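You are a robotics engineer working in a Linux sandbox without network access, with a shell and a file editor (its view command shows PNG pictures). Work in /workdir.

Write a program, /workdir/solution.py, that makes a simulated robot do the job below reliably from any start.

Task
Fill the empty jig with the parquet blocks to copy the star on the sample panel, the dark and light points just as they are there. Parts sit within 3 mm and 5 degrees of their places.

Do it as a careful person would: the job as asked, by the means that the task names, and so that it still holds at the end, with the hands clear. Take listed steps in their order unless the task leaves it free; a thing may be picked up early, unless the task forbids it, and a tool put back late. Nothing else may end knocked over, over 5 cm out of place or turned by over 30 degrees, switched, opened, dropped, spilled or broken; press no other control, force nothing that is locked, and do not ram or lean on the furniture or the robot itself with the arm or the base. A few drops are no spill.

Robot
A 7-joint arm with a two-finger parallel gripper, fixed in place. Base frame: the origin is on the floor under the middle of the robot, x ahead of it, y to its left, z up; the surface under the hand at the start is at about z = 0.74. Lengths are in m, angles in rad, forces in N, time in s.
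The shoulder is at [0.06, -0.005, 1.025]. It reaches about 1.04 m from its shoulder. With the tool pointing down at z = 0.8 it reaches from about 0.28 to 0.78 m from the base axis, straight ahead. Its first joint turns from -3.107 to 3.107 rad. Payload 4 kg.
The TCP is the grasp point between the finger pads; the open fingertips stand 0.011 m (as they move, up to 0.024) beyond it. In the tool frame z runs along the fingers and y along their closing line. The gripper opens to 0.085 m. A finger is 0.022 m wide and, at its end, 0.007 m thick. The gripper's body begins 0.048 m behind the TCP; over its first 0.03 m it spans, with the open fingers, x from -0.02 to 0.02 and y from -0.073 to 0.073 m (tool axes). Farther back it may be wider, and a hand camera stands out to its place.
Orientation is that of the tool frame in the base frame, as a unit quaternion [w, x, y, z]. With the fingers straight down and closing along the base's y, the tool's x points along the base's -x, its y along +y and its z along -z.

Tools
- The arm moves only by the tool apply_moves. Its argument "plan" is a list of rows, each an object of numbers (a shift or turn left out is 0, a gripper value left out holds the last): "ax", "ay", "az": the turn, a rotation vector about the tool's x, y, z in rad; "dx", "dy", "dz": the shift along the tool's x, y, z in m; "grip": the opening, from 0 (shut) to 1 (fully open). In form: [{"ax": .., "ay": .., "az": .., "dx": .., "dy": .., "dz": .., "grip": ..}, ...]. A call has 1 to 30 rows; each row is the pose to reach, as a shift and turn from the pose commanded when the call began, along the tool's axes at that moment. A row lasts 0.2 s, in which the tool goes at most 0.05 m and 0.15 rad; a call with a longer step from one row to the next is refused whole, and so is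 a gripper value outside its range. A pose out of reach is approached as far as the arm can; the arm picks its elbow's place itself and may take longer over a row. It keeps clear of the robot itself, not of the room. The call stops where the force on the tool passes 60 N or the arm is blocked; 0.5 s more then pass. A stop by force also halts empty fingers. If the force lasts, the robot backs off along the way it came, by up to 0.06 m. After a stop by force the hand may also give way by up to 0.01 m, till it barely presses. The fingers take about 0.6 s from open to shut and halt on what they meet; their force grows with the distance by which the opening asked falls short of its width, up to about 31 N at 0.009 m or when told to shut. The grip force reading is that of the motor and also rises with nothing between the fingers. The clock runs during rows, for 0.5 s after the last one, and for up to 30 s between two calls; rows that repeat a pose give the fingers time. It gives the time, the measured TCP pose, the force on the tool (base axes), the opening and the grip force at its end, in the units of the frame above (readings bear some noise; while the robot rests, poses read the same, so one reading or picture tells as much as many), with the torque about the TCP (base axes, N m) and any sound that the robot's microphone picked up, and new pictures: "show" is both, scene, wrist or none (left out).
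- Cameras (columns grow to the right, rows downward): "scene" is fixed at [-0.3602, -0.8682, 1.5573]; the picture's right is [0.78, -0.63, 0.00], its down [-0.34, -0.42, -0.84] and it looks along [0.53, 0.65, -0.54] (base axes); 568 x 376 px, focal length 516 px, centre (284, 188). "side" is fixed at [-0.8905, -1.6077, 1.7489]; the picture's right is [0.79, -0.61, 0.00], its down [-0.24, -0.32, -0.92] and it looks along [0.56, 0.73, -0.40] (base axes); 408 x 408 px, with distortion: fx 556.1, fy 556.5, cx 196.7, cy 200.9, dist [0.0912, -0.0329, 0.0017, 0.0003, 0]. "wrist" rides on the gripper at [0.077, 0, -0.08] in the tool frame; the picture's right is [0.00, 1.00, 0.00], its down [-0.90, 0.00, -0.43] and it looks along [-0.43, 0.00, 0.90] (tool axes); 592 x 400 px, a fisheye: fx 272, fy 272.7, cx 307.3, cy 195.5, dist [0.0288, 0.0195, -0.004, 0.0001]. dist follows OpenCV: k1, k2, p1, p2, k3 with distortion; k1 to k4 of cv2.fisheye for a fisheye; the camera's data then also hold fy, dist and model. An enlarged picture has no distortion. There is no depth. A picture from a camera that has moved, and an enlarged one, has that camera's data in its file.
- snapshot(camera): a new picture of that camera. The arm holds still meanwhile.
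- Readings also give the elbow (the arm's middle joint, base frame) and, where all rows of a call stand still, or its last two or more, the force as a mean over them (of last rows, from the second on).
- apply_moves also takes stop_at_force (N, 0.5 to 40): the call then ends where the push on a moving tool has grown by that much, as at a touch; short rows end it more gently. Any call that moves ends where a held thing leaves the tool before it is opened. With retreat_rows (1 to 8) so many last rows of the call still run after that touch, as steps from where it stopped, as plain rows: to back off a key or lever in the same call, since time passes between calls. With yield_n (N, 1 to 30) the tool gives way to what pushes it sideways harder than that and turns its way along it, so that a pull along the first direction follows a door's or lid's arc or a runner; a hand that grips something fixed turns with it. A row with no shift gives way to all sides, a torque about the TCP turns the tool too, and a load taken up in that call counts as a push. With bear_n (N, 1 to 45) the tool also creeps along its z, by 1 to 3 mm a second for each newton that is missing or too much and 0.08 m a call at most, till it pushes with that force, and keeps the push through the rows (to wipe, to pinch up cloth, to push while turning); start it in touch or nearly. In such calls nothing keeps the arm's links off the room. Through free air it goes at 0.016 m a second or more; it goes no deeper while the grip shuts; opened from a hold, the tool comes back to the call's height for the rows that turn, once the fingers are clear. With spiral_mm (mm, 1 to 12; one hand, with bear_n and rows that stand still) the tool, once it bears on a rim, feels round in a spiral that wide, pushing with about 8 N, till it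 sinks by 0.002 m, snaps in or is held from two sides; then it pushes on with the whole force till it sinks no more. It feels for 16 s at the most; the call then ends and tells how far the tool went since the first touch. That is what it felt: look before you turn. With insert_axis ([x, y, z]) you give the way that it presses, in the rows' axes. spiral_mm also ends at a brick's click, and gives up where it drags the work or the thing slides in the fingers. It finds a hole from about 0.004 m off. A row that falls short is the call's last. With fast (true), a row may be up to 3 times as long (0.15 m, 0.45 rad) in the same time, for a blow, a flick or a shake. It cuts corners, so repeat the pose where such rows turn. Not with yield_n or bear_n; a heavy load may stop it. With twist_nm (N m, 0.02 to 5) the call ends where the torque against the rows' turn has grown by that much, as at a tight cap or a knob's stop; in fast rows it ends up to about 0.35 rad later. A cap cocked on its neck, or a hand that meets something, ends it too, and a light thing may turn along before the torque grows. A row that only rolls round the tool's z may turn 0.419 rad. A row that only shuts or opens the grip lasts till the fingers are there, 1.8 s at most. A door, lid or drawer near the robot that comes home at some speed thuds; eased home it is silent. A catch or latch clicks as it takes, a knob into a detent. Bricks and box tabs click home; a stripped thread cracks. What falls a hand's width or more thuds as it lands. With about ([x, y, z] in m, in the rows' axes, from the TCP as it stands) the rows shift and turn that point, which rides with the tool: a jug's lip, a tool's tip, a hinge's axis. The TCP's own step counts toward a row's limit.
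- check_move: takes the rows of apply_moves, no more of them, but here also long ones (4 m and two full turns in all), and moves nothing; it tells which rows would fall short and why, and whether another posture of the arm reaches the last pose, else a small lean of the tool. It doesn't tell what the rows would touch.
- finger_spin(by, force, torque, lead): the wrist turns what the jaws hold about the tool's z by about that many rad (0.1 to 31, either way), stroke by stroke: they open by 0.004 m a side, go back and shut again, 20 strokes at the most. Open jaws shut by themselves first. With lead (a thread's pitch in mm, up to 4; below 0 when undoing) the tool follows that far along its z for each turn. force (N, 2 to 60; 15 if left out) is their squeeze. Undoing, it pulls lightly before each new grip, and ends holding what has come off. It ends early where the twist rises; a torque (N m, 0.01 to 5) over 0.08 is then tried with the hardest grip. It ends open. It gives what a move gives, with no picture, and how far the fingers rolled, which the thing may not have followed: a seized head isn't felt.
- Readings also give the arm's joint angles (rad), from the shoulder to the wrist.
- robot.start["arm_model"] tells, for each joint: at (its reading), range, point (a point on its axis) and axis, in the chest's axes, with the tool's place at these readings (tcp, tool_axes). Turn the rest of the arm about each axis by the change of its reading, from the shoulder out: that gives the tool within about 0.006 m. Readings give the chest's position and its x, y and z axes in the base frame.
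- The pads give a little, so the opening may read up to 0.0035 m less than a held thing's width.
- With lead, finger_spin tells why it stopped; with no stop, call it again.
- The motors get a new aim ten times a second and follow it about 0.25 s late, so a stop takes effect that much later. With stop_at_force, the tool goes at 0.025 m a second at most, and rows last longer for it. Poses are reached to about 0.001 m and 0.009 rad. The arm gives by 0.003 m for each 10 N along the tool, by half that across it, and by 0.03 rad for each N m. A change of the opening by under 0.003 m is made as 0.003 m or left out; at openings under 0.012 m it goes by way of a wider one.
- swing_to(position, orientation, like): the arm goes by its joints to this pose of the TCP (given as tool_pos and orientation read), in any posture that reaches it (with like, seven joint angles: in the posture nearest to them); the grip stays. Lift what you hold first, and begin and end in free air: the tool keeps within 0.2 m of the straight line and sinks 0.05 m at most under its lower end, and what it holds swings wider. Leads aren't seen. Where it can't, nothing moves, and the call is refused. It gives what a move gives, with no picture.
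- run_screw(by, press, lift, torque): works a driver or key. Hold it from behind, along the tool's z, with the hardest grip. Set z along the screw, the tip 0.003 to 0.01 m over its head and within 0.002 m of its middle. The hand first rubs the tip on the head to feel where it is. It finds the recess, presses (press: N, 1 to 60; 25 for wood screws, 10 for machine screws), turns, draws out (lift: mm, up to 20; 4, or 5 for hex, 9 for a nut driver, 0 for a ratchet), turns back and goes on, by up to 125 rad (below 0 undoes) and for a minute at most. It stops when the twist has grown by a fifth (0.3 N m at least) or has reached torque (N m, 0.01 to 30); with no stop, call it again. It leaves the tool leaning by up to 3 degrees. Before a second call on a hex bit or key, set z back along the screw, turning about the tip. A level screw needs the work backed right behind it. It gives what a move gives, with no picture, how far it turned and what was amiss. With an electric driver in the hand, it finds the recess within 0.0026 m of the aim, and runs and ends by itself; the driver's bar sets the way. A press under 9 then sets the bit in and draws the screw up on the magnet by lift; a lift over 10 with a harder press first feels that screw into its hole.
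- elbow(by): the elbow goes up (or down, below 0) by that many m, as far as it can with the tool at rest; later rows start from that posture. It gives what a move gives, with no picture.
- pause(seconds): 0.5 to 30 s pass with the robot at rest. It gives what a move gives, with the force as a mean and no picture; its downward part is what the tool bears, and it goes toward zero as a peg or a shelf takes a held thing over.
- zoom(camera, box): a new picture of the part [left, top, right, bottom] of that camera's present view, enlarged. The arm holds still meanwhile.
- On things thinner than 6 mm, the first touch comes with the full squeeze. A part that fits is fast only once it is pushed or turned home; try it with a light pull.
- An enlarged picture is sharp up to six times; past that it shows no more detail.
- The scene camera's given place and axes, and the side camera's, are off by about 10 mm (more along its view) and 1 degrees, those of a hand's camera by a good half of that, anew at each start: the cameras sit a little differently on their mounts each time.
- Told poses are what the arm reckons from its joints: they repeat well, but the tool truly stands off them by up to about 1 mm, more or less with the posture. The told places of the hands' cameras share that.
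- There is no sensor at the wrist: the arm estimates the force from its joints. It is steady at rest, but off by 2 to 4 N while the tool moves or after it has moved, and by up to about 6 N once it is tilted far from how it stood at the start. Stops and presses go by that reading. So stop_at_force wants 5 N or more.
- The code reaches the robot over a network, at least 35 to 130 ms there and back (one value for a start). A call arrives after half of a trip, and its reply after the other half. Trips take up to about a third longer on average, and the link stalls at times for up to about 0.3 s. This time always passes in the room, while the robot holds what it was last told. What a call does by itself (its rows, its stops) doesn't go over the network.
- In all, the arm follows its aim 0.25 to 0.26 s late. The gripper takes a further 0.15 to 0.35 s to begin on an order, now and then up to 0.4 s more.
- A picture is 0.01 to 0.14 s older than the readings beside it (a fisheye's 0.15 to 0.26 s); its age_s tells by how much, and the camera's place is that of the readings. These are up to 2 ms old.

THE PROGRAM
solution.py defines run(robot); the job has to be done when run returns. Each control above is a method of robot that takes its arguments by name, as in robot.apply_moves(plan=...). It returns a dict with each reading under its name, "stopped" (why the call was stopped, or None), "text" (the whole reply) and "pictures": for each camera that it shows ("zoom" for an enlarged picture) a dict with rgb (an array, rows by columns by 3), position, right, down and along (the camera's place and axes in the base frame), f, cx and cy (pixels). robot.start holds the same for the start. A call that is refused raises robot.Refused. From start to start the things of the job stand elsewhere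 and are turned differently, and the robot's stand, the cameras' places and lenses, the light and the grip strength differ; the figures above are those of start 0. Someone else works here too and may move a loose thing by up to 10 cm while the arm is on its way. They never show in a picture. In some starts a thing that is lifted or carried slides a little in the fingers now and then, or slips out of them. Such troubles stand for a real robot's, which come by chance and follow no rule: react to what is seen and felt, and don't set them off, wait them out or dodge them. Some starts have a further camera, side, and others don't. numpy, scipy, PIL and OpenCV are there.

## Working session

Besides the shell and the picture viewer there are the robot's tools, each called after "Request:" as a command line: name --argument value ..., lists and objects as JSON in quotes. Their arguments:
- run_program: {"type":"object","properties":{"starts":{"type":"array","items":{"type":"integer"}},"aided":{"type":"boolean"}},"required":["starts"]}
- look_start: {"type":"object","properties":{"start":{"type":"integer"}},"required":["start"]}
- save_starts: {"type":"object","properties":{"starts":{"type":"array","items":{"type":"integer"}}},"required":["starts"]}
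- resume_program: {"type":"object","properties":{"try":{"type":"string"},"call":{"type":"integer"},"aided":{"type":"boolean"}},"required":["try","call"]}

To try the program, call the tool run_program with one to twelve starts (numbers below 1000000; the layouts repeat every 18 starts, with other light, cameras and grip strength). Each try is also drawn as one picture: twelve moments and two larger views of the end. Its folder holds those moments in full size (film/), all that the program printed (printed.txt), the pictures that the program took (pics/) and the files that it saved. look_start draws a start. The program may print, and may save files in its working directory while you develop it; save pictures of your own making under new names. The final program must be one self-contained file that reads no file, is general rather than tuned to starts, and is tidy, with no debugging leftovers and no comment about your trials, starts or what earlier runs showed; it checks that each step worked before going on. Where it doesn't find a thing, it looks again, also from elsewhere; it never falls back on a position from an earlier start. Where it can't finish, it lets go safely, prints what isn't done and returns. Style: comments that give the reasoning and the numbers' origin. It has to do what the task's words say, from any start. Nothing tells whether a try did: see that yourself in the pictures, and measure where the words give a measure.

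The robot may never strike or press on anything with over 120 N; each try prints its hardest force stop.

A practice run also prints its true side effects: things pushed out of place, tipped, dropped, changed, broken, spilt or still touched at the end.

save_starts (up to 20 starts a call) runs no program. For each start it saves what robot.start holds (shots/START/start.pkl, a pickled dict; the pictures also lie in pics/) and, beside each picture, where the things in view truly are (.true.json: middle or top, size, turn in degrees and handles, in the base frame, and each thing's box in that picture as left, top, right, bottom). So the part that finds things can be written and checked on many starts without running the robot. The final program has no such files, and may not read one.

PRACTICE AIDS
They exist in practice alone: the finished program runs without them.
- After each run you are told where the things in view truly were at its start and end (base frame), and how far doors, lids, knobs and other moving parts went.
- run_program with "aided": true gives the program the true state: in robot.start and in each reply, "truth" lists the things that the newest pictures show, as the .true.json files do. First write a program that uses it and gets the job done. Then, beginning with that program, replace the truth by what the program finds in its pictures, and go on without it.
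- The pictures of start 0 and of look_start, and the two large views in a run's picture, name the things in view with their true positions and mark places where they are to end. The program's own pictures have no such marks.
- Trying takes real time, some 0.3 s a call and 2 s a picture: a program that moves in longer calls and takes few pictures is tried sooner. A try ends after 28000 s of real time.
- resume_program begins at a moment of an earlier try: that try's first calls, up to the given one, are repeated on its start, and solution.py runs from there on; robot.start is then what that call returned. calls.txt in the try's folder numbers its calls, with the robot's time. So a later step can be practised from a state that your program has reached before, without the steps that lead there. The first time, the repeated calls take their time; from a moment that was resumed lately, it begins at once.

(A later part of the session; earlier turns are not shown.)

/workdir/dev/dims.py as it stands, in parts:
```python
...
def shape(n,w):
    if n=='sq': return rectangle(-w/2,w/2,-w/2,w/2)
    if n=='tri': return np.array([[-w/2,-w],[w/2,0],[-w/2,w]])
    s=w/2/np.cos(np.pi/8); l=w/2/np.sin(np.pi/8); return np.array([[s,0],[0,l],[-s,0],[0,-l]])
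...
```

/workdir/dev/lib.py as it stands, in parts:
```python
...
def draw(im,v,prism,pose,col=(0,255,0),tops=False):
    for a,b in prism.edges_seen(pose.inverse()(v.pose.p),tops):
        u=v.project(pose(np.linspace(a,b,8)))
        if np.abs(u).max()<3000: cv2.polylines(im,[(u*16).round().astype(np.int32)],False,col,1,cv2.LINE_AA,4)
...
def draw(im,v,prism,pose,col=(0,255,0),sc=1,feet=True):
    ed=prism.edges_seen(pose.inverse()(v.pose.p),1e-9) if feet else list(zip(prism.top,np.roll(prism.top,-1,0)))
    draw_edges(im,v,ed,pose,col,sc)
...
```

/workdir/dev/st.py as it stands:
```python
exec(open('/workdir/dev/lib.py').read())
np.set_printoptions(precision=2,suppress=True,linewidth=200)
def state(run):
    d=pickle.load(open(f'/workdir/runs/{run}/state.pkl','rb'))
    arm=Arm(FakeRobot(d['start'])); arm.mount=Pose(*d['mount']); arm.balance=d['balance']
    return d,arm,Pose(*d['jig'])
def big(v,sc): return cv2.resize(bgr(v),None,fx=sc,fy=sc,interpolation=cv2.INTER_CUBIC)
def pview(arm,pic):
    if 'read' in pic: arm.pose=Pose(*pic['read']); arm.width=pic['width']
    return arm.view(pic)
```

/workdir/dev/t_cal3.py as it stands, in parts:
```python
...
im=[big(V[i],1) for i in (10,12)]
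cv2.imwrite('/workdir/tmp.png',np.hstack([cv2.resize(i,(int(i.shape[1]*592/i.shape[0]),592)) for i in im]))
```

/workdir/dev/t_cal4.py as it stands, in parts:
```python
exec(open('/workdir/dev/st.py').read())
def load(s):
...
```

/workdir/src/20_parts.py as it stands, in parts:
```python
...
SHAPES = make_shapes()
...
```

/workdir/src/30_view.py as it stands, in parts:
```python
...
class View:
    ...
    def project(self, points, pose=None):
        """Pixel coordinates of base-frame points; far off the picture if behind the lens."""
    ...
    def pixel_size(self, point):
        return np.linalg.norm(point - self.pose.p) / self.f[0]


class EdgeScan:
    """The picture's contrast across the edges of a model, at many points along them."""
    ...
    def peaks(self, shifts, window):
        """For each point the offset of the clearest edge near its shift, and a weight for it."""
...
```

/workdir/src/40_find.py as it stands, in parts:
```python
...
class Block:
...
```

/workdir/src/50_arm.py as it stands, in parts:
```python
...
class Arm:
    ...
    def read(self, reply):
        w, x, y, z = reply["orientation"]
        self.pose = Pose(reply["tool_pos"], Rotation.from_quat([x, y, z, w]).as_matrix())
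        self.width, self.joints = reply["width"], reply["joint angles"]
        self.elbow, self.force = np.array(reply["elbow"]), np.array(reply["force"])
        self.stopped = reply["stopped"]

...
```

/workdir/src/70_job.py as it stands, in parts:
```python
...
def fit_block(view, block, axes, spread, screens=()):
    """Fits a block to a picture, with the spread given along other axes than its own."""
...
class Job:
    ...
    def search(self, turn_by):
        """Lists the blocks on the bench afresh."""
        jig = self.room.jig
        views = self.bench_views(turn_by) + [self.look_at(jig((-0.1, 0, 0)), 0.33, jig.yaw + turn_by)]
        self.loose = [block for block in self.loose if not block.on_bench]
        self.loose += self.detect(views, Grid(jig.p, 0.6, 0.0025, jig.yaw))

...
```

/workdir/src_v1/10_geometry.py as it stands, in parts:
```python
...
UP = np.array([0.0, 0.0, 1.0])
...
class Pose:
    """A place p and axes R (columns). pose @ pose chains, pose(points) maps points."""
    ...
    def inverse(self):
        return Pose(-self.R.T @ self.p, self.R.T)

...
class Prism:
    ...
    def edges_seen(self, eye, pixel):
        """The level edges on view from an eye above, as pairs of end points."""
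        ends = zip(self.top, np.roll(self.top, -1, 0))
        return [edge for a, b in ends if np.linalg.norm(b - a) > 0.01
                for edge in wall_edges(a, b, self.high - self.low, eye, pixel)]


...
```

Request:
run_program --starts '[0,1,2,3]'

```text
start 0: the program ran to its end; ended at 637 s after 463 calls; force stops 0; side effects: none; picture: runs/012_start0/film.png
truly, at the start (base frame, m): walnut diamond middle [0.446, 0.192, 0.751], turned 77.0 degrees; maple diamond middle [0.449, -0.183, 0.751], turned -165.0 degrees; walnut diamond middle [0.413, -0.415, 0.751], turned -118.0 degrees; maple diamond middle [0.326, 0.269, 0.751], turned -74.0 degrees; walnut diamond middle [0.306, -0.013, 0.751], turned -153.0 degrees; maple diamond middle [0.336, -0.217, 0.751], turned -96.0 degrees; walnut diamond middle [0.302, -0.412, 0.751], turned 7.0 degrees; maple diamond middle [0.455, 0.367, 0.751], turned 92.0 degrees; oak triangle middle [0.559, 0.138, 0.751], turned 43.0 degrees; oak triangle middle [0.632, -0.158, 0.751], turned 169.0 degrees; oak triangle middle [0.68, 0.203, 0.751], turned -126.0 degrees; oak triangle middle [0.517, -0.342, 0.751], turned -179.0 degrees; oak square middle [0.694, 0.317, 0.751], turned -23.0 degrees; oak square middle [0.549, -0.157, 0.751], turned 41.0 degrees; oak square middle [0.593, 0.352, 0.751], turned -149.0 degrees; oak square middle [0.727, -0.18, 0.751], turned 142.0 degrees
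truly, at the end (base frame, m): walnut diamond middle [0.446, 0.052, 0.763], turned -158.0 degrees; maple diamond middle [0.445, -0.035, 0.763], turned -22.0 degrees; walnut diamond middle [0.481, -0.036, 0.763], turned -157.0 degrees; maple diamond middle [0.418, 0.028, 0.763], turned 68.0 degrees; walnut diamond middle [0.509, 0.028, 0.763], turned -68.0 degrees; maple diamond middle [0.508, -0.009, 0.763], turned -112.0 degrees; walnut diamond middle [0.419, -0.008, 0.763], turned -67.0 degrees; maple diamond middle [0.482, 0.055, 0.763], turned 157.0 degrees; oak triangle middle [0.392, 0.01, 0.763], turned -180.0 degrees; oak triangle middle [0.534, 0.009, 0.763], turned 0.0 degrees; oak triangle middle [0.464, 0.081, 0.763], turned 90.0 degrees; oak triangle middle [0.463, -0.062, 0.763], turned -90.0 degrees; oak square middle [0.4, -0.053, 0.763], turned 90.0 degrees; oak square middle [0.526, -0.053, 0.763], turned 90.0 degrees; oak square middle [0.4, 0.073, 0.763], turned 0.0 degrees; oak square middle [0.526, 0.073, 0.763], turned -180.0 degrees
laid 16 calls 463 pics 104 secs 892

start 1: the program ran to its end; ended at 604 s after 413 calls; force stops 0; side effects: none; picture: runs/012_start1/film.png
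truly, at the start (base frame, m): walnut diamond middle [-0.002, 0.514, 0.751], turned 149.0 degrees; maple diamond middle [0.215, 0.323, 0.751], turned -32.0 degrees; walnut diamond middle [0.085, 0.391, 0.751], turned -170.0 degrees; maple diamond middle [0.023, 0.638, 0.751], turned -51.0 degrees; walnut diamond middle [0.072, 0.595, 0.751], turned 137.0 degrees; maple diamond middle [0.299, 0.198, 0.751], turned 128.0 degrees; walnut diamond middle [0.435, 0.464, 0.751], turned -143.0 degrees; maple diamond middle [-0.07, 0.741, 0.751], turned -40.0 degrees; oak triangle middle [0.141, 0.68, 0.751], turned -145.0 degrees; oak triangle middle [0.417, 0.216, 0.751], turned 18.0 degrees; oak triangle middle [0.056, 0.797, 0.751], turned 40.0 degrees; oak triangle middle [0.407, 0.104, 0.751], turned 76.0 degrees; oak square middle [0.254, 0.821, 0.751], turned 23.0 degrees; oak square middle [0.352, 0.292, 0.751], turned 109.0 degrees; oak square middle [0.137, 0.847, 0.751], turned -95.0 degrees; oak square middle [0.525, 0.325, 0.751], turned -120.0 degrees
truly, at the end (base frame, m): walnut diamond middle [0.232, 0.554, 0.763], turned 159.0 degrees; maple diamond middle [0.233, 0.467, 0.763], turned -157.0 degrees; walnut diamond middle [0.197, 0.467, 0.763], turned 158.0 degrees; maple diamond middle [0.195, 0.556, 0.763], turned 22.0 degrees; walnut diamond middle [0.17, 0.53, 0.763], turned -113.0 degrees; maple diamond middle [0.17, 0.491, 0.763], turned -67.0 degrees; walnut diamond middle [0.26, 0.492, 0.763], turned 68.0 degrees; maple diamond middle [0.259, 0.53, 0.763], turned -66.0 degrees; oak triangle middle [0.164, 0.562, 0.763], turned 135.0 degrees; oak triangle middle [0.264, 0.46, 0.763], turned -45.0 degrees; oak triangle middle [0.264, 0.562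, 0.763], turned 45.0 degrees; oak triangle middle [0.165, 0.46, 0.763], turned -135.0 degrees; oak square middle [0.214, 0.601, 0.763], turned 45.0 degrees; oak square middle [0.214, 0.422, 0.763], turned -45.0 degrees; oak square middle [0.125, 0.511, 0.763], turned -45.0 degrees; oak square middle [0.304, 0.511, 0.763], turned 45.0 degrees
laid 16 calls 413 pics 93 secs 820

start 2: the program ran to its end; ended at 417 s after 244 calls; force stops 0; side effects: none; picture: runs/012_start2/film.png
truly, at the start (base frame, m): walnut diamond middle [0.474, 0.395, 0.751], turned -85.0 degrees; maple diamond middle [0.457, -0.02, 0.751], turned 121.0 degrees; walnut diamond middle [0.327, -0.071, 0.751], turned -92.0 degrees; maple diamond middle [0.301, 0.223, 0.751], turned -169.0 degrees; walnut diamond middle [0.32, 0.433, 0.751], turned -108.0 degrees; maple diamond middle [0.42, -0.178, 0.751], turned -98.0 degrees; walnut diamond middle [0.301, 0.014, 0.751], turned -19.0 degrees; maple diamond middle [0.355, 0.508, 0.751], turned -82.0 degrees; oak triangle middle [0.49, 0.316, 0.751], turned -116.0 degrees; oak triangle middle [0.559, -0.194, 0.751], turned 125.0 degrees; oak triangle middle [0.551, 0.488, 0.751], turned 60.0 degrees; oak triangle middle [0.311, -0.276, 0.751], turned 77.0 degrees; oak square middle [0.654, 0.379, 0.751], turned -180.0 degrees; oak square middle [0.661, 0.002, 0.751], turned -102.0 degrees; oak square middle [0.641, 0.482, 0.751], turned -144.0 degrees; oak square middle [0.585, -0.082, 0.751], turned 59.0 degrees
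truly, at the end (base frame, m): walnut diamond middle [0.474, 0.395, 0.751], turned -85.0 degrees; maple diamond middle [0.457, -0.02, 0.751], turned 121.0 degrees; walnut diamond middle [0.327, -0.071, 0.751], turned -92.0 degrees; maple diamond middle [0.301, 0.223, 0.751], turned -169.0 degrees; walnut diamond middle [0.32, 0.433, 0.751], turned -108.0 degrees; maple diamond middle [0.42, -0.178, 0.751], turned -98.0 degrees; walnut diamond middle [0.301, 0.014, 0.751], turned -19.0 degrees; maple diamond middle [0.355, 0.508, 0.751], turned -82.0 degrees; oak triangle middle [0.463, 0.231, 0.763], turned 89.0 degrees; oak triangle middle [0.534, 0.159, 0.763], turned 0.0 degrees; oak triangle middle [0.392, 0.16, 0.763], turned -180.0 degrees; oak triangle middle [0.463, 0.09, 0.763], turned -90.0 degrees; oak square middle [0.526, 0.223, 0.763], turned -90.0 degrees; oak square middle [0.526, 0.097, 0.763], turned 180.0 degrees; oak square middle [0.4, 0.223, 0.763], turned -90.0 degrees; oak square middle [0.401, 0.098, 0.763], turned 1.0 degrees
laid 7 calls 244 pics 67 secs 564

start 3: the program ran to its end; ended at 679 s after 468 calls; force stops 0; side effects: none; picture: runs/012_start3/film.png
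truly, at the start (base frame, m): walnut diamond middle [0.432, 0.323, 0.751], turned -28.0 degrees; maple diamond middle [0.444, 0.054, 0.751], turned 71.0 degrees; walnut diamond middle [0.455, -0.021, 0.751], turned 94.0 degrees; maple diamond middle [0.428, 0.457, 0.751], turned 136.0 degrees; walnut diamond middle [0.453, 0.546, 0.751], turned -99.0 degrees; maple diamond middle [0.483, -0.103, 0.751], turned 93.0 degrees; walnut diamond middle [0.599, -0.113, 0.751], turned 106.0 degrees; maple diamond middle [0.466, 0.658, 0.751], turned -39.0 degrees; oak triangle middle [0.576, 0.607, 0.751], turned 116.0 degrees; oak triangle middle [0.405, 0.182, 0.751], turned 50.0 degrees; oak triangle middle [0.611, 0.53, 0.751], turned 102.0 degrees; oak triangle middle [0.755, -0.048, 0.751], turned -77.0 degrees; oak square middle [0.583, 0.432, 0.751], turned 66.0 degrees; oak square middle [0.566, 0.053, 0.751], turned -176.0 degrees; oak square middle [0.745, 0.563, 0.751], turned 157.0 degrees; oak square middle [0.733, 0.06, 0.751], turned -25.0 degrees
truly, at the end (base frame, m): walnut diamond middle [0.519, 0.241, 0.763], turned 112.0 degrees; maple diamond middle [0.545, 0.214, 0.763], turned 156.0 degrees; walnut diamond middle [0.582, 0.215, 0.763], turned 22.0 degrees; maple diamond middle [0.518, 0.278, 0.763], turned 68.0 degrees; walnut diamond middle [0.545, 0.304, 0.763], turned 23.0 degrees; maple diamond middle [0.608, 0.241, 0.763], turned 67.0 degrees; walnut diamond middle [0.607, 0.277, 0.763], turned 112.0 degrees; maple diamond middle [0.582, 0.306, 0.763], turned 158.0 degrees; oak triangle middle [0.634, 0.26, 0.763], turned 0.0 degrees; oak triangle middle [0.492, 0.26, 0.763], turned -180.0 degrees; oak triangle middle [0.562, 0.331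, 0.763], turned 90.0 degrees; oak triangle middle [0.563, 0.189, 0.763], turned -90.0 degrees; oak square middle [0.626, 0.323, 0.763], turned 180.0 degrees; oak square middle [0.626, 0.196, 0.763], turned 180.0 degrees; oak square middle [0.5, 0.323, 0.763], turned -180.0 degrees; oak square middle [0.5, 0.196, 0.763], turned -90.0 degrees
laid 16 calls 468 pics 108 secs 920
```

View /workdir/runs/012_start0/film.png

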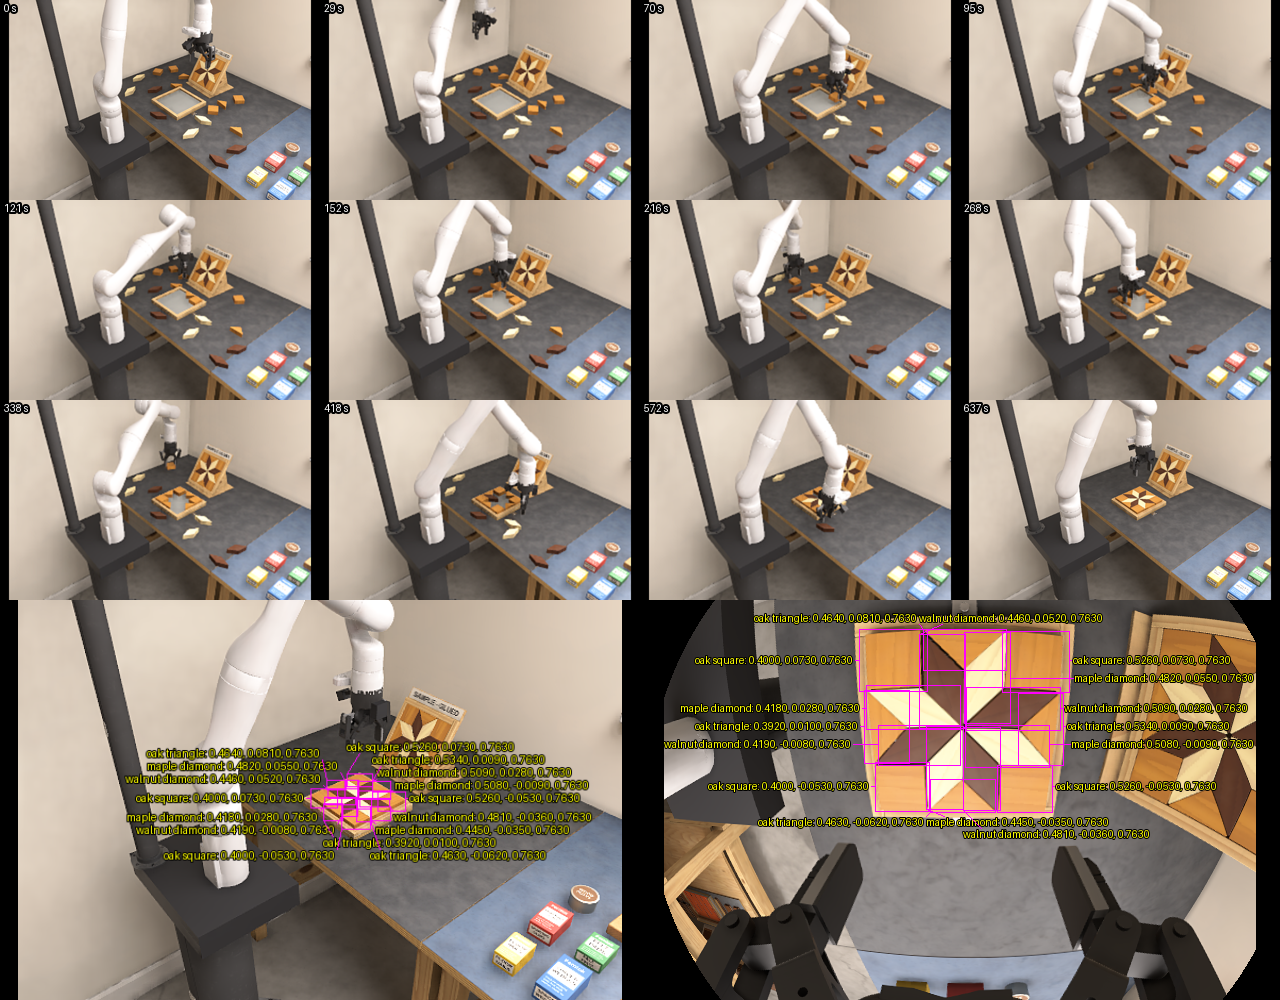

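```bash
cd /workdir; for s in 0 1 2 3; do echo == $s; grep -E "TROUBLE|STOPPED|SOUND|survey|Trace|Error|find_dropped|search|park|insert < (False|None)|swing" runs/012_start$s/trace.txt | cut -c1-230; grep inspect runs/012_start$s/trace.txt | tail -1; done; tail -22 runs/012_start2/trace.txt | cut -c1-220
```

```text
== 0
[26|p12] survey < n=16 ddddllllsssstttt jig [463.24   9.21 762.  ] y-0.08 t0.00 mount [  4.78   0.49   4.45  -7.76  12.62 -12.15] easel [242.44  23.08 -22.  ] y-5.23 t0.00 ['d', 'd', 'd', 'd', 'l', 'l', 'l', 'l'] [0.49 0.43 0.21 0
[131|p35] insert < None aim [0. 0.] F[-0.1  1.4 -1.4]
[136|p35] park < square@[ 40. 260.]
[167|p40] park < triangle@[ 80. 240.]
[203|p49] search < 9 ['d', 'd', 'd', 'd', 'l', 'l', 'l', 'l', 's'] worst ['light@[-136.38  259.83]', 'dark@[-17.24 182.83]']
[214|p50] park < square@[180. 280.]
[222|p51] STOPPED stopped in row 11: the held thing left the tool; the commanded pose is now the measured one at [523.7 117.3 822.4] F [-1.3, 2.9, -0.7] w 0.0392
[222|p51] insert TROUBLE a square block slipped out of the fingers
[222|p51] lay TROUBLE a square block slipped out of the fingers
[222|p51] step TROUBLE a square block slipped out of the fingers
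[223|p51] find_dropped > square@[ 60.42 108.07]
[230|p54] find_dropped < n=9 [('dark@[-16.42 182.11]', 0.762, 0.0), ('square@[ 82.12 142.01]', 0.762, 0.0), ('light@[-126.29 -226.1 ]', 0.762, 0.0), ('dark@[-156.88  -22.85]', 0.762, 0.0)]
[278|p64] take TROUBLE the fingers did not close on the light block
[278|p64] step TROUBLE the fingers did not close on the light block
[317|p73] STOPPED stopped in row 6: the force on the tool changed by as much as was asked; the commanded pose now lies on the row's line, as far along as the tool got at [417.2  28.5 796.8] F [-1.1, 0.9, 0.5] w 0.036
[318|p73] insert < False aim [-0.12 -0.23] F[-0.7  2.1 -0.3]
[407|p93] park < dark@[-120. -180.]
[441|p99] park < light@[  0. 280.]
[463|p104] inspect < 0:(-0.7,-0.5,0.2,q1.0) 1:(0.6,-0.2,0.1,q0.9) 2:(0.5,0.6,0.0,q1.0) 3:(-0.3,1.2,0.2,q1.0) 4:(-0.7,-1.2,-0.0,q1.0) 5:(0.4,-0.3,0.0,q1.0) 6:(0.4,0.9,-0.0,q1.0) 7:(-0.8,0.7,-0.0,q1.0) 8:(1.3,-0.1,-0.6,q1.0) 9:(1.5,-3.4,-0.2,q1.0) 10:(0.5,1.2,-0.2,q1.0) 11:(-0.4,0.7,0.1,q1.0) 12:(0.3,0.4,-0.3,q1.0) 13:(-0.2,0.0,0.4,q1.0) 14:(0.7,0.5,0.0,q1.0) 15:(-0.6,-0.3,0.5,q1.0)
== 1
[27|p12] survey < n=16 ddddllllsssstttt jig [214.07 511.37 762.  ] y45.04 t0.00 mount [-1.46 -5.27 10.74 -2.96 -5.87 -7.28] easel [268.2    2.42 -22.  ] y4.89 t0.00 ['d', 'd', 'd', 'd', 'l', 'l', 'l', 'l'] [0.48 0.43 0.21 0.52]
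[148|p33] park < square@[  20. -180.]
[179|p38] park < triangle@[-120.  300.]
[208|p43] park < square@[-120.  300.]
[358|p82] search < 2 ['l', 'l'] worst ['light@[-45.74 224.42]', 'light@[-38.01 362.95]']
[389|p88] park < light@[-100.  280.]
[413|p93] inspect < 0:(-0.6,-0.5,-0.1,q1.0) 1:(0.8,-1.0,0.5,q1.0) 2:(0.3,0.9,-0.2,q0.9) 3:(-0.4,0.0,-0.0,q1.0) 4:(-0.4,0.6,0.1,q1.0) 5:(0.8,-0.7,-0.1,q1.0) 6:(0.9,-0.9,0.1,q1.0) 7:(0.6,-1.0,0.1,q0.7) 8:(-1.7,-1.4,1.6,q1.0) 9:(0.0,-1.1,1.5,q0.8) 10:(1.9,-0.2,1.0,q0.9) 11:(-0.3,-1.5,0.4,q1.0) 12:(-0.4,-0.4,-0.1,q1.0) 13:(-0.1,-1.2,0.7,q1.0) 14:(0.7,0.7,0.1,q1.0) 15:(-0.2,-0.4,1.0,q1.0)
== 2
[2|p1] swing_to {'position': [0.4544, -0.0679, 1.0536], 'orientation': [np.float64(0.0), np.float64(0.5278276014103106), np.float64(0.8493515309866924), np.float64(0.0)], 'like': [-0.17048897089471654, 0.4, 0.0, 1.5, 0.0, 1.3, 2.2
[28|p12] survey < n=16 ddddllllsssstttt jig [462.47 160.09 762.  ] y0.04 t0.00 mount [-1.64  3.17  0.64  4.57 13.83 -5.45] easel [279.7   47.64 -22.  ] y-10.21 t0.00 ['d', 'd', 'd', 'd', 'l', 'l', 'l', 'l'] [0.48 0.43 0.22 0.52]
[79|p23] STOPPED stopped in row 2: the held thing left the tool; the commanded pose is now the measured one at [399.3  96.9 810.4] F [0.5, 1.1, 1.4] w 0.0392
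[79|p23] insert TROUBLE a square block slipped out of the fingers
[79|p23] lay TROUBLE a square block slipped out of the fingers
[79|p23] step TROUBLE a square block slipped out of the fingers
[80|p23] find_dropped > square@[-63.02 -62.43]
[87|p26] find_dropped < n=13 [('dark@[-161.56 -145.41]', 0.762, 0.0), ('light@[  -5.94 -180.15]', 0.762, 0.0), ('light@[-161.55   62.29]', 0.762, 0.0), ('triangle@[  95.74 -353.49]', 0.762, 0.0)]
[172|p43] park < square@[120. 240.]
[203|p52] search < 8 ['d', 'd', 'd', 'd', 'l', 'l', 'l', 'l'] worst ['dark@[-142.82  272.34]', 'light@[-161.59   62.92]']
[215|p57] search < 8 ['d', 'd', 'd', 'd', 'l', 'l', 'l', 'l'] worst ['light@[ -43.4  -337.77]', 'light@[-161.1    62.19]']
[231|p62] search < 8 ['d', 'd', 'd', 'd', 'l', 'l', 'l', 'l'] worst ['light@[  -6.48 -180.64]', 'light@[-108.09  347.52]']
[244|p67] search < 8 ['d', 'd', 'd', 'd', 'l', 'l', 'l', 'l'] worst ['light@[-161.58   62.72]', 'light@[-108.13  347.9 ]']
[191|p47] inspect < 0:(-1.0,-1.1,-0.4,q1.0) 1:(0.5,-0.4,-0.1,q1.0) 3:(-0.4,0.8,-0.2,q1.0) 4:(-0.5,-0.8,0.0,q0.9) 5:(-0.5,-0.7,-0.6,q1.0) 6:(0.8,0.4,-0.0,q1.0) 7:(0.2,1.7,-0.1,q0.7)
== 3
[26|p12] survey < n=16 ddddllllsssstttt jig [561.83 258.72 762.  ] y-0.13 t0.00 mount [-4.47  3.61 -0.14 -1.91 -1.74  4.78] easel [262.95 -14.16 -22.  ] y5.07 t0.00 ['d', 'd', 'd', 'd', 'l', 'l', 'l', 'l'] [0.48 0.43 0.22 0.52]
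[90|p25] STOPPED stopped in row 8: the held thing left the tool; the commanded pose is now the measured one at [667.7  97.9 822.8] F [-0.8, 1.3, 0.1] w 0.039
[90|p25] insert TROUBLE a square block slipped out of the fingers
[90|p25] lay TROUBLE a square block slipped out of the fingers
[90|p25] step TROUBLE a square block slipped out of the fingers
[91|p25] find_dropped > square@[ 106.1  -160.91]
[98|p28] find_dropped < n=13 [('square@[ 101.55 -151.93]', 0.762, 0.0), ('triangle@[ 191.65 -304.93]', 0.762, 0.0), ('light@[-134.6  198.4]', 0.762, 0.0), ('dark@[-130.98   62.05]', 0.762, 0.0)]
[106|p29] STOPPED stopped in row 14: the held thing left the tool; the commanded pose is now the measured one at [607.2 137.1 822.5] F [0.0, 0.9, -0.9] w 0.039
[106|p29] insert TROUBLE a square block slipped out of the fingers
[106|p29] lay TROUBLE a square block slipped out of the fingers
[106|p29] step TROUBLE a square block slipped out of the fingers
[107|p29] find_dropped > square@[  45.68 -121.63]
[114|p32] find_dropped < n=13 [('square@[  37.82 -143.47]', 0.762, 0.0), ('dark@[-107.81 -280.03]', 0.762, 0.0), ('triangle@[ 191.22 -304.89]', 0.762, 0.0), ('light@[-134.6  198.4]', 0.762, 0.0)]
[168|p41] park < triangle@[-20. 180.]
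[200|p47] park < triangle@[-20. 180.]
[232|p56] search < 9 ['d', 'd', 'd', 'd', 'l', 'l', 'l', 'l', 's'] worst ['light@[-134.72  197.24]', 'light@[-97.13 397.11]']
[243|p57] park < square@[-20. 180.]
[270|p62] STOPPED stopped in row 18: the held thing left the tool; the commanded pose is now the measured one at [471.4 239.2 825.4] F [-1.3, -1.2, 0.0] w 0.0243
[270|p62] insert TROUBLE a dark block slipped out of the fingers
[270|p62] lay TROUBLE a dark block slipped out of the fingers
[270|p62] step TROUBLE a dark block slipped out of the fingers
[271|p62] find_dropped > dark@[-90.39 -18.97]
[279|p65] find_dropped < n=8 [('dark@[-173.69  -33.04]', 0.762, 0.0), ('light@[-134.08  197.13]', 0.762, 0.0), ('dark@[-109.6   285.98]', 0.762, 0.0), ('dark@[-107.69 -279.62]', 0.762, 0.0)]
[359|p83] STOPPED stopped in row 6: the force on the tool changed by as much as was asked; the commanded pose now lies on the row's line, as far along as the tool got at [581.5 214.5 796.6] F [0.1, 1.8, 2.3] w 0.0358
[360|p83] insert < False aim [ 0.21 -0.02] F[ 0.8  0.6 -1.6]
[447|p103] park < light@[-140.  280.]
[468|p108] inspect < 0:(-0.6,-0.5,-0.3,q0.9) 1:(0.7,-0.4,0.3,q1.0) 2:(1.0,0.5,-0.5,q1.0) 3:(-0.3,1.0,-0.2,q1.0) 4:(-0.5,-0.2,0.1,q1.0) 5:(-0.0,-0.5,0.4,q1.0) 6:(0.3,-0.3,0.1,q1.0) 7:(-0.4,0.7,0.1,q0.9) 8:(-0.1,-1.1,-0.3,q0.8) 9:(-0.3,0.2,0.9,q0.9) 10:(2.7,0.6,0.4,q0.9) 11:(-0.1,1.3,-0.4,q1.0) 12:(0.2,0.8,0.9,q1.0) 13:(0.4,-0.3,-0.0,q1.0) 14:(0.3,-0.0,-1.5,q1.0) 15:(-0.4,-0.1,-0.6,q1.0)
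[164|p43] settle < True miss [ 0.33  0.12 -0.06] F[0.9 0.  0.4]
[167|p43] take < w51.3 held [ 0.83  0.61 12.45] y0.01 t8.34
[172|p43] park < square@[120. 240.]
[175|p44] look_again < square@[120. 240.] -> 0.3 n=9
[175|p44] take > square@[119.82 240.17] c0.00 upTrue st[ 0.58  0.4   0.77  0.63  0.   -0.  ] open67
[176|p44] settle < True miss [-0.24  0.11  0.17] F[-0.6  0.3  0.3]
[179|p44] take < w51.3 held [-0.01  0.04 11.3 ] y0.02 t0.11
[179|p44] lay > slot 1 square
[181|p45] measure_jig < q0.83 [ 0.24 -0.21  0.09  0.92 -0.96 -0.44]
[182|p46] measure_held < True q0.99 [-0.88 -0.1  12.34] y-0.16 t0.48 w51.3
[184|p46] settle < True miss [-0.63  0.02 -0.17] F[0.1 0.6 0.4]
[188|p46] insert < True aim [0. 0.] F[-0.4  0.5 -0.7]
[188|p46] lay < True [ 0.92 -0.87  0.  ] -0.18
[191|p47] measure_jig < q0.81 [ 0.22 -0.25 -0.23 -0.22  0.66  0.39]
[191|p47] inspect < 0:(-1.0,-1.1,-0.4,q1.0) 1:(0.5,-0.4,-0.1,q1.0) 3:(-0.4,0.8,-0.2,q1.0) 4:(-0.5,-0.8,0.0,q0.9) 5:(-0.5,-0.7,-0.6,q1.0) 6:(0.8,0.4,-0.0,q1.0) 7:(0.2,1.7,-0.1,q0.7)
[203|p52] search < 8 ['d', 'd', 'd', 'd', 'l', 'l', 'l', 'l'] worst ['dark@[-142.82  272.34]', 'light@[-161.59   62.92]']
[215|p57] search < 8 ['d', 'd', 'd', 'd', 'l', 'l', 'l', 'l'] worst ['light@[ -43.4  -337.77]', 'light@[-161.1    62.19]']
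[221|p59] elbow {'by': 0.3} [-0.01  0.67  0.45  1.07 -0.27  1.46 -2.21]
[226|p60] elbow {'by': 0.3} [ 0.72  0.74 -0.38  0.94  0.26  1.49  2.64]
[231|p62] search < 8 ['d', 'd', 'd', 'd', 'l', 'l', 'l', 'l'] worst ['light@[  -6.48 -180.64]', 'light@[-108.09  347.52]']
[237|p64] elbow {'by': 0.3} [ 0.    0.65  0.44  1.1  -0.26  1.44 -1.52]
[244|p67] search < 8 ['d', 'd', 'd', 'd', 'l', 'l', 'l', 'l'] worst ['light@[-161.58   62.72]', 'light@[-108.13  347.9 ]']
```

```bash
cd /workdir && cat > dev/sumlay.py <<'E'
import sys,re
for run in sys.argv[1:]:
    L=open(f'/workdir/runs/{run}/trace.txt').read().split('\n'); slot=None; print(run); first={}
    for l in L:
        if 'take <' in l: tk=l.split('take <')[1]; mh=[]
        if 'lay >' in l: slot=int(l.split()[4]); kind=l.split()[5]
        if 'measure_held <' in l: mh.append(l.split('<')[1][6:].rsplit(' w',1)[0])
        if 'insert <' in l: ins=l.split('<')[1][5:]
        if 'lay < True' in l: lay=l.split('True')[1]
        if 'inspect <' in l and slot is not None:
            m=re.search(rf' {slot}:(\([^)]*\))',l)
            print(re.sub(r'\s+',' ',f'{l.split()[0]} {slot} {kind[0]} |{tk} | {" ; ".join(mh)} |{ins} | lay{lay} -> {m and m.group(1)}')); slot=None
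E
python dev/sumlay.py 012_start0 012_start1 | cut -c1-260
```

```text
012_start0
[44|p16] 3 s | w51.2 held [-0.36 0.76 11. ] y-90.02 t0.26 | q1.0 [-1.5 0.31 12.46] y-90.03 t0.50 | aim [0. 0.] F[0.1 2.4 0.2] | lay [-0.69 0.12 0. ] -0.03 -> (-0.4,0.6,-0.0,q1.0)
[67|p20] 4 t | w35.6 held [ 0.24 -0.06 13.6 ] y-89.94 t0.11 | q1.0 [-0.88 0.39 15.35] y-90.31 t1.38 | aim [0. 0.] F[-1.1 1.9 -0.5] | lay [-0.5 0.3 0. ] 0.00 -> (-1.0,-1.0,-0.6,q1.0)
[85|p24] 5 t | w35.6 held [ 0.16 -0.84 14.4 ] y-90.11 t0.47 | q0.92 [-1.49 0.61 15.92] y-89.48 t1.17 | aim [0. 0.] F[-2.1 1.4 -0.4] | lay [-0.09 -0.54 0. ] 0.18 -> (1.3,-1.1,0.7,q1.0)
[102|p28] 0 s | w51.2 held [-0.43 0.55 11.9 ] y-89.84 t0.16 | q1.0 [-1.37 0.24 13.32] y-90.04 t0.40 | aim [0. 0.] F[-0.9 0.9 -0.6] | lay [-0.68 0.27 0. ] -0.14 -> (-0.4,-0.5,0.0,q1.0)
[122|p32] 7 t | w35.6 held [ 0.65 0.1 13.1 ] y89.99 t0.16 | q1.0 [-0.52 0.22 14.29] y89.93 t0.38 | aim [0. 0.] F[-1.1 1.3 -0.6] | lay [ 0.26 -0.11 0. ] 0.07 -> (0.0,0.6,-0.3,q0.9)
[156|p39] 1 s | w51.2 held [ 0.53 -0.28 11.3 ] y89.97 t0.16 | q1.0 [-0.38 0.35 12.48] y90.09 t0.25 | aim [0. 0.] F[-1.9 1.1 0.1] | lay [-0. -0.55 0. ] -0.13 -> (0.5,-0.4,0.0,q1.0)
[190|p44] 6 t | w35.6 held [ 0.21 0.61 13.9 ] y89.96 t0.16 | q1.0 [-0.1 0.24 17.55] y89.64 t0.36 | aim [0. 0.] F[-0.7 0.9 -0.9] | lay [0.31 0.37 0. ] -0.29 -> (0.8,1.2,-0.3,q1.0)
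[250|p58] 2 s | w51.6 held [ 0.08 0.4 11.6 ] y89.74 t0.16 | q0.98 [-0.16 0.17 12.93] y89.36 t1.09 | aim [0. 0.] F[-1.3 2.7 -1.1] | lay [-0.17 1.04 0. ] 0.21 -> (0.5,0.8,0.0,q0.9)
[272|p63] 9 d | w36.0 held [ 0.72 -0.24 15.1 ] y157.76 t0.41 | q1.0 [-0.72 0.23 16.29] y157.94 t0.86 ; q0.96 [-0.93 0.07 16.77] y158.10 t0.54 | aim [ 0.11 -0.21] F[ 0. 2.4 -0.3] | lay [ 0.02 -0.27 0. ] -0.04 -> (-1.3,-0.9,-0.5,q1.0)
[302|p70] 14 l | w36.0 held [ 0.15 0.32 15. ] y22.52 t0.11 | q1.0 [-0.28 0.35 15.91] y22.53 t0.53 ; q1.0 [-0.28 0.37 15.93] y22.52 t0.55 | aim [0.17 0.49] F[-0.3 2.1 0.5] | lay [0.04 0.04 0. ] -0.01 -> (0.7,0.1,0.4,q1.0)
[330|p77] 13 l | w36.0 held [ 0. 0.24 15.1 ] y-22.77 t0.26 | q0.91 [-1.07 0.19 16.12] y-22.15 t0.56 ; q0.96 [-1.13 0.15 16.26] y-22.16 t0.59 ; q1.0 [-1.07 0.16 16.23] y-22.21 t0.25 | aim [-0.12 -0.23] F[-2. 1.9 0. ] | lay [-0.13 -0.73 0. ] -1.13 -> (-0.3,-0.1,
[348|p82] 15 l | w36.0 held [ 0.01 -0.65 15. ] y-157.45 t0.11 | q1.0 [-0.81 0.41 16.21] y-157.30 t0.75 ; q1.0 [-0.37 0.38 15.41] y-157.60 t0.18 | aim [-1.29 0.19] F[-0.5 1.2 -0.5] | lay [-0.54 -0.35 0. ] -0.53 -> (-0.4,-0.6,0.7,q1.0)
[369|p87] 11 d | w36.0 held [-0.47 0.1 13.9 ] y-157.57 t0.00 | q0.94 [-1.35 0.41 15.35] y-157.72 t0.24 ; q1.0 [-1.06 0.39 14.8 ] y-157.89 t0.78 | aim [ 0.21 -0.58] F[-1.1 2.8 0.4] | lay [-0.43 -0.84 0. ] 0.39 -> (-0.2,0.4,0.2,q1.0)
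[395|p92] 10 d | w36.0 held [ 0.22 -0.46 13.9 ] y-157.50 t0.11 | q1.0 [-1.37 0.25 15.29] y-157.58 t0.87 ; q1.0 [-0.8 0.42 14.7 ] y-157.55 t1.39 | aim [0.79 0.18] F[-0.1 1.1 0. ] | lay [-0.22 -0.37 0. ] -0.41 -> (-0.1,0.8,-0.0,q1.0)
[430|p98] 8 d | w36.0 held [-0.03 0.29 14.8 ] y157.48 t0.11 | q1.0 [-0.66 0.5 15.76] y157.21 t0.75 ; q1.0 [-0.45 0.09 15.8 ] y157.57 t0.36 | aim [-0.45 -0.49] F[-0.3 1.6 0.5] | lay [-0.25 0.2 0. ] -0.46 -> (1.4,1.0,-0.4,q1.0)
[463|p104] 12 l | w36.0 held [-0.13 0.3 14.3 ] y-22.46 t0.16 | q1.0 [-0.65 0.29 15.59] y-22.52 t0.45 ; q1.0 [-0.46 0.3 15.34] y-22.36 t0.08 | aim [ 0.83 -0.49] F[-0.5 2.2 -0.8] | lay [ 0.75 -0.45 0. ] 0.42 -> (0.3,0.4,-0.3,q1.0)
012_start1
[51|p16] 5 t | w35.6 held [ 0.11 -0.02 14.8 ] y-90.09 t0.26 | q0.99 [-0.33 0.26 16.04] y-90.15 t0.69 | aim [0. 0.] F[ 1.4 1.8 -0.6] | lay [-0.52 -0.28 0. ] 0.03 -> (0.1,-0.5,0.1,q1.0)
[70|p20] 2 s | w51.2 held [ 0.55 -0.14 11.1 ] y0.09 t0.23 | q1.0 [-0.04 0.14 12.08] y-0.05 t0.20 | aim [0. 0.] F[0.1 0.4 0.2] | lay [0.25 0.49 0. ] -0.06 -> (0.5,0.8,-0.2,q0.9)
[89|p24] 3 s | w51.2 held [-0.05 -0.5 11.7 ] y90.15 t0.32 | q0.94 [-0.98 0.25 12.82] y90.00 t0.51 | aim [0. 0.] F[ 1.7 -1.2 -0.4] | lay [-0.12 0.64 0. ] -0.23 -> (-0.4,0.3,0.0,q1.0)
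[111|p28] 7 t | w35.6 held [ 0.13 -0.49 13.7 ] y-90.14 t0.23 | q0.99 [-1.27 0.29 14.74] y-89.67 t0.62 | aim [0. 0.] F[-0.2 -0.3 -1.3] | lay [-0.16 0.59 0. ] 0.28 -> (-0.9,0.6,-0.2,q1.0)
[131|p32] 6 t | w35.6 held [-0.03 0.02 14. ] y89.76 t0.26 | q1.0 [-0.48 0.06 15.18] y90.10 t1.25 | aim [0. 0.] F[-0.1 0.2 1.1] | lay [0.41 0.17 0. ] 0.13 -> (0.4,-1.8,-0.0,q1.0)
[167|p37] 0 s | w51.2 held [-0.39 -0.2 11.8 ] y-89.89 t0.16 | q1.0 [-1.12 0.15 12.93] y-89.89 t0.02 | aim [0. 0.] F[ 2. -0.5 2. ] | lay [-0.59 0.14 0. ] 0.04 -> (-0.5,-0.4,-0.3,q1.0)
[197|p42] 4 t | w35.6 held [-0.15 -0.02 13.5 ] y90.22 t0.16 | q1.0 [-0.98 0.04 14.44] y89.77 t0.33 | aim [0. 0.] F[ 0.8 -2.3 -0.1] | lay [-0.41 -0.2 0. ] -0.16 -> (-0.7,0.3,0.0,q1.0)
[228|p47] 1 s | w51.2 held [ 0.14 0.27 11.6 ] y0.02 t0.16 | q1.0 [-0.49 0.13 12.39] y-0.19 t0.50 | aim [0. 0.] F[ 1. -0.1 -0.2] | lay [ 0.31 -0.58 0. ] 0.01 -> (0.6,-0.8,0.6,q1.0)
[250|p52] 14 l | w36.0 held [-0.24 0.03 14.5 ] y22.30 t0.16 | q1.0 [-0.69 0.2 15.34] y22.51 t0.79 ; q1.0 [-0.52 0.17 15.06] y22.38 t0.44 | aim [0. 0.8] F[0.4 0.3 0.8] | lay [-0.27 1.15 0. ] -0.35 -> (0.2,1.1,1.0,q1.0)
[268|p57] 9 d | w36.0 held [-0.24 0.02 14.2 ] y-22.74 t0.11 | q1.0 [-1.69 0.15 15.52] y-22.72 t0.73 ; q0.98 [-1.66 0.26 15.38] y-22.64 t0.53 | aim [ 0.18 -0.55] F[ 1.2 1.3 -0.7] | lay [ 0.47 -0.4 0. ] 0.40 -> (0.8,-0.8,0.3,q1.0)
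[285|p62] 10 d | w36.0 held [-0.12 -0.14 14.6 ] y22.19 t0.11 | q1.0 [-1.25 0.09 15.68] y22.25 t0.71 ; q0.93 [-1.22 0.09 15.65] y22.22 t0.70 | aim [0.56 0.26] F[ 0.8 0.5 -1.2] | lay [0.91 0.44 0. ] 1.13 -> (0.9,-0.4,0.9,q1.0)
[302|p67] 11 d | w36.0 held [-0.05 0.1 15. ] y22.60 t0.16 | q1.0 [-0.81 0.27 16.44] y22.70 t0.19 ; q1.0 [-0.36 0.06 15.63] y22.64 t0.77 | aim [ 0.24 -0.28] F[0.9 1.8 0.1] | lay [0.27 0.07 0. ] -0.49 -> (-0.3,-1.6,0.2,q1.0)
[323|p72] 8 d | w36.0 held [-0.28 -0.64 15. ] y-22.17 t0.16 | q1.0 [-1.65 0.06 16.21] y-22.00 t1.22 ; q0.98 [-0.23 0.12 14.88] y-22.14 t1.25 | aim [-0.76 -0.19] F[ 0.4 -1. -0.6] | lay [ 0.6 -0.49 0. ] 0.25 -> (-1.7,-1.3,1.3,q1.0)
[346|p77] 13 l | w36.0 held [ 0.15 -0.16 14.9 ] y22.40 t0.11 | q1.0 [-0.53 0.18 15.69] y22.48 t0.60 ; q1.0 [-0.39 0.15 15.47] y22.37 t0.28 | aim [-0.2 -0.44] F[ 1.9 0.8 -1.3] | lay [ 0.08 -0.23 0. ] 0.62 -> (-0.5,-1.2,0.7,q1.0)
[378|p87] 12 l | w36.0 held [-0.02 0.37 14.3 ] y22.43 t0.26 | q1.0 [-0.73 0.13 15.26] y22.46 t0.21 ; q1.0 [-0.64 0.19 15.32] y22.42 t0.20 | aim [-0.06 -0.76] F[ 0.8 -0.5 -0.4] | lay [-0.09 -0.27 0. ] -0.22 -> (-0.5,-0.2,-0.0,q1.0)
[413|p93] 15 l | w36.0 held [ 0.16 -0.36 14.7 ] y22.26 t0.16 | q1.0 [-0.86 0.22 15.79] y22.37 t0.66 ; q1.0 [-0.58 0.17 15.32] y22.09 t0.18 | aim [-0.38 -0.68] F[-0.1 -1. 0.4] | lay [-0.1 -0.48 0. ] 1.88 -> (-0.2,-0.4,1.0,q1.0)
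```

```bash
cd /workdir && cat > dev/t_held.py <<'E'
exec(open('/workdir/dev/st.py').read())
rows=[]; ims=[]
for run in ('012_start0','012_start1','012_start2','012_start3'):
    d,arm,jig=state(run); P=d['pics']
    for i,p in enumerate(P):
        h=p['world']['held']
        if h and 'dist' not in p and not P[i-2]['world']['held']:
            v=pview(arm,p); b=Block(h[0],v.tool@Pose(h[1],h[2]))
            f,q=fit_block(v,b,v.tool.R,(0.003,0.002,0,0.0,0.0,0.04))
            f6,q6=fit_block(v,b,v.tool.R,(0.003,0.002,0.003,0.03,0.05,0.04))
            if q6<0.8 or np.linalg.norm(f6.pose.p-b.pose.p)>0.003: continue
            px=v.pixel_size(f.pose.p); eye=f.pose.inverse()(v.pose.p); ed=b.shape.prism.edges_seen(eye,px)
            sc=EdgeScan(v,f.pose,ed,0.001); found,trust=sc.peaks(np.zeros(len(sc.points)),0.0006/px)
            for n,(a,e) in enumerate(ed):
                m=(sc.numbers==n)&(trust>0.3)
                if m.sum()<5: continue
                out=np.cross(e-a,UP); out/=np.linalg.norm(out); mid=sc.points[m].mean(0); s=eye-mid
                ang=np.degrees(np.arctan2(s@out,s[2]))  # >0: wall faces the eye
                foot=a[2]<-0.01
                # direction "out of the block" across the line of sight
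                t=np.radians(ang); n3=out*np.cos(t)-UP*np.sin(t)
                g=((v.project(f.pose(sc.points[m]+1e-3*n3))-sc.pixels[m])*sc.across[m]).sum(1)
                rows.append((run,h[0],'foot' if foot else 'face' if ang>0 else 'sil',ang,np.median(found[m]/g)))
            if run=='012_start0' and i in (14,60,67): im=big(v,1); draw(im,v,b.shape.prism,f.pose); ims.append(im)
for cls in ('sil','face','foot'):
    for kind in SHAPES:
        for lo,hi in ((-70,-30),(-30,0),(0,30),(30,70)):
            x=[r[4] for r in rows if r[2]==cls and r[1]==kind and lo<=r[3]<hi]
            if len(x)>2: print(cls,kind,lo,hi,len(x),'%.2f +- %.2f'%(np.median(x),np.std(x)))
cv2.imwrite('/workdir/tmp.png',np.hstack([cv2.resize(i,(int(i.shape[1]*500/i.shape[0]),500)) for i in ims]))
E
python dev/t_held.py
```

```text
sil square -70 -30 16 -0.49 +- 0.12
sil square -30 0 32 -0.08 +- 0.22
sil triangle -70 -30 15 -0.02 +- 0.14
sil triangle -30 0 15 -0.32 +- 0.20
sil dark -70 -30 12 -0.12 +- 0.11
sil dark -30 0 18 -0.01 +- 0.26
sil light -70 -30 12 -0.15 +- 0.10
sil light -30 0 19 -0.03 +- 0.24
face square 0 30 12 0.04 +- 0.03
face square 30 70 4 0.02 +- 0.03
face triangle 0 30 15 0.00 +- 0.12
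face dark 0 30 12 -0.03 +- 0.08
face light 0 30 12 -0.00 +- 0.06
foot square 0 30 16 -0.19 +- 0.13
foot triangle 0 30 15 -0.04 +- 0.13
foot dark 0 30 12 -0.14 +- 0.10
foot light 0 30 12 -0.12 +- 0.11
```

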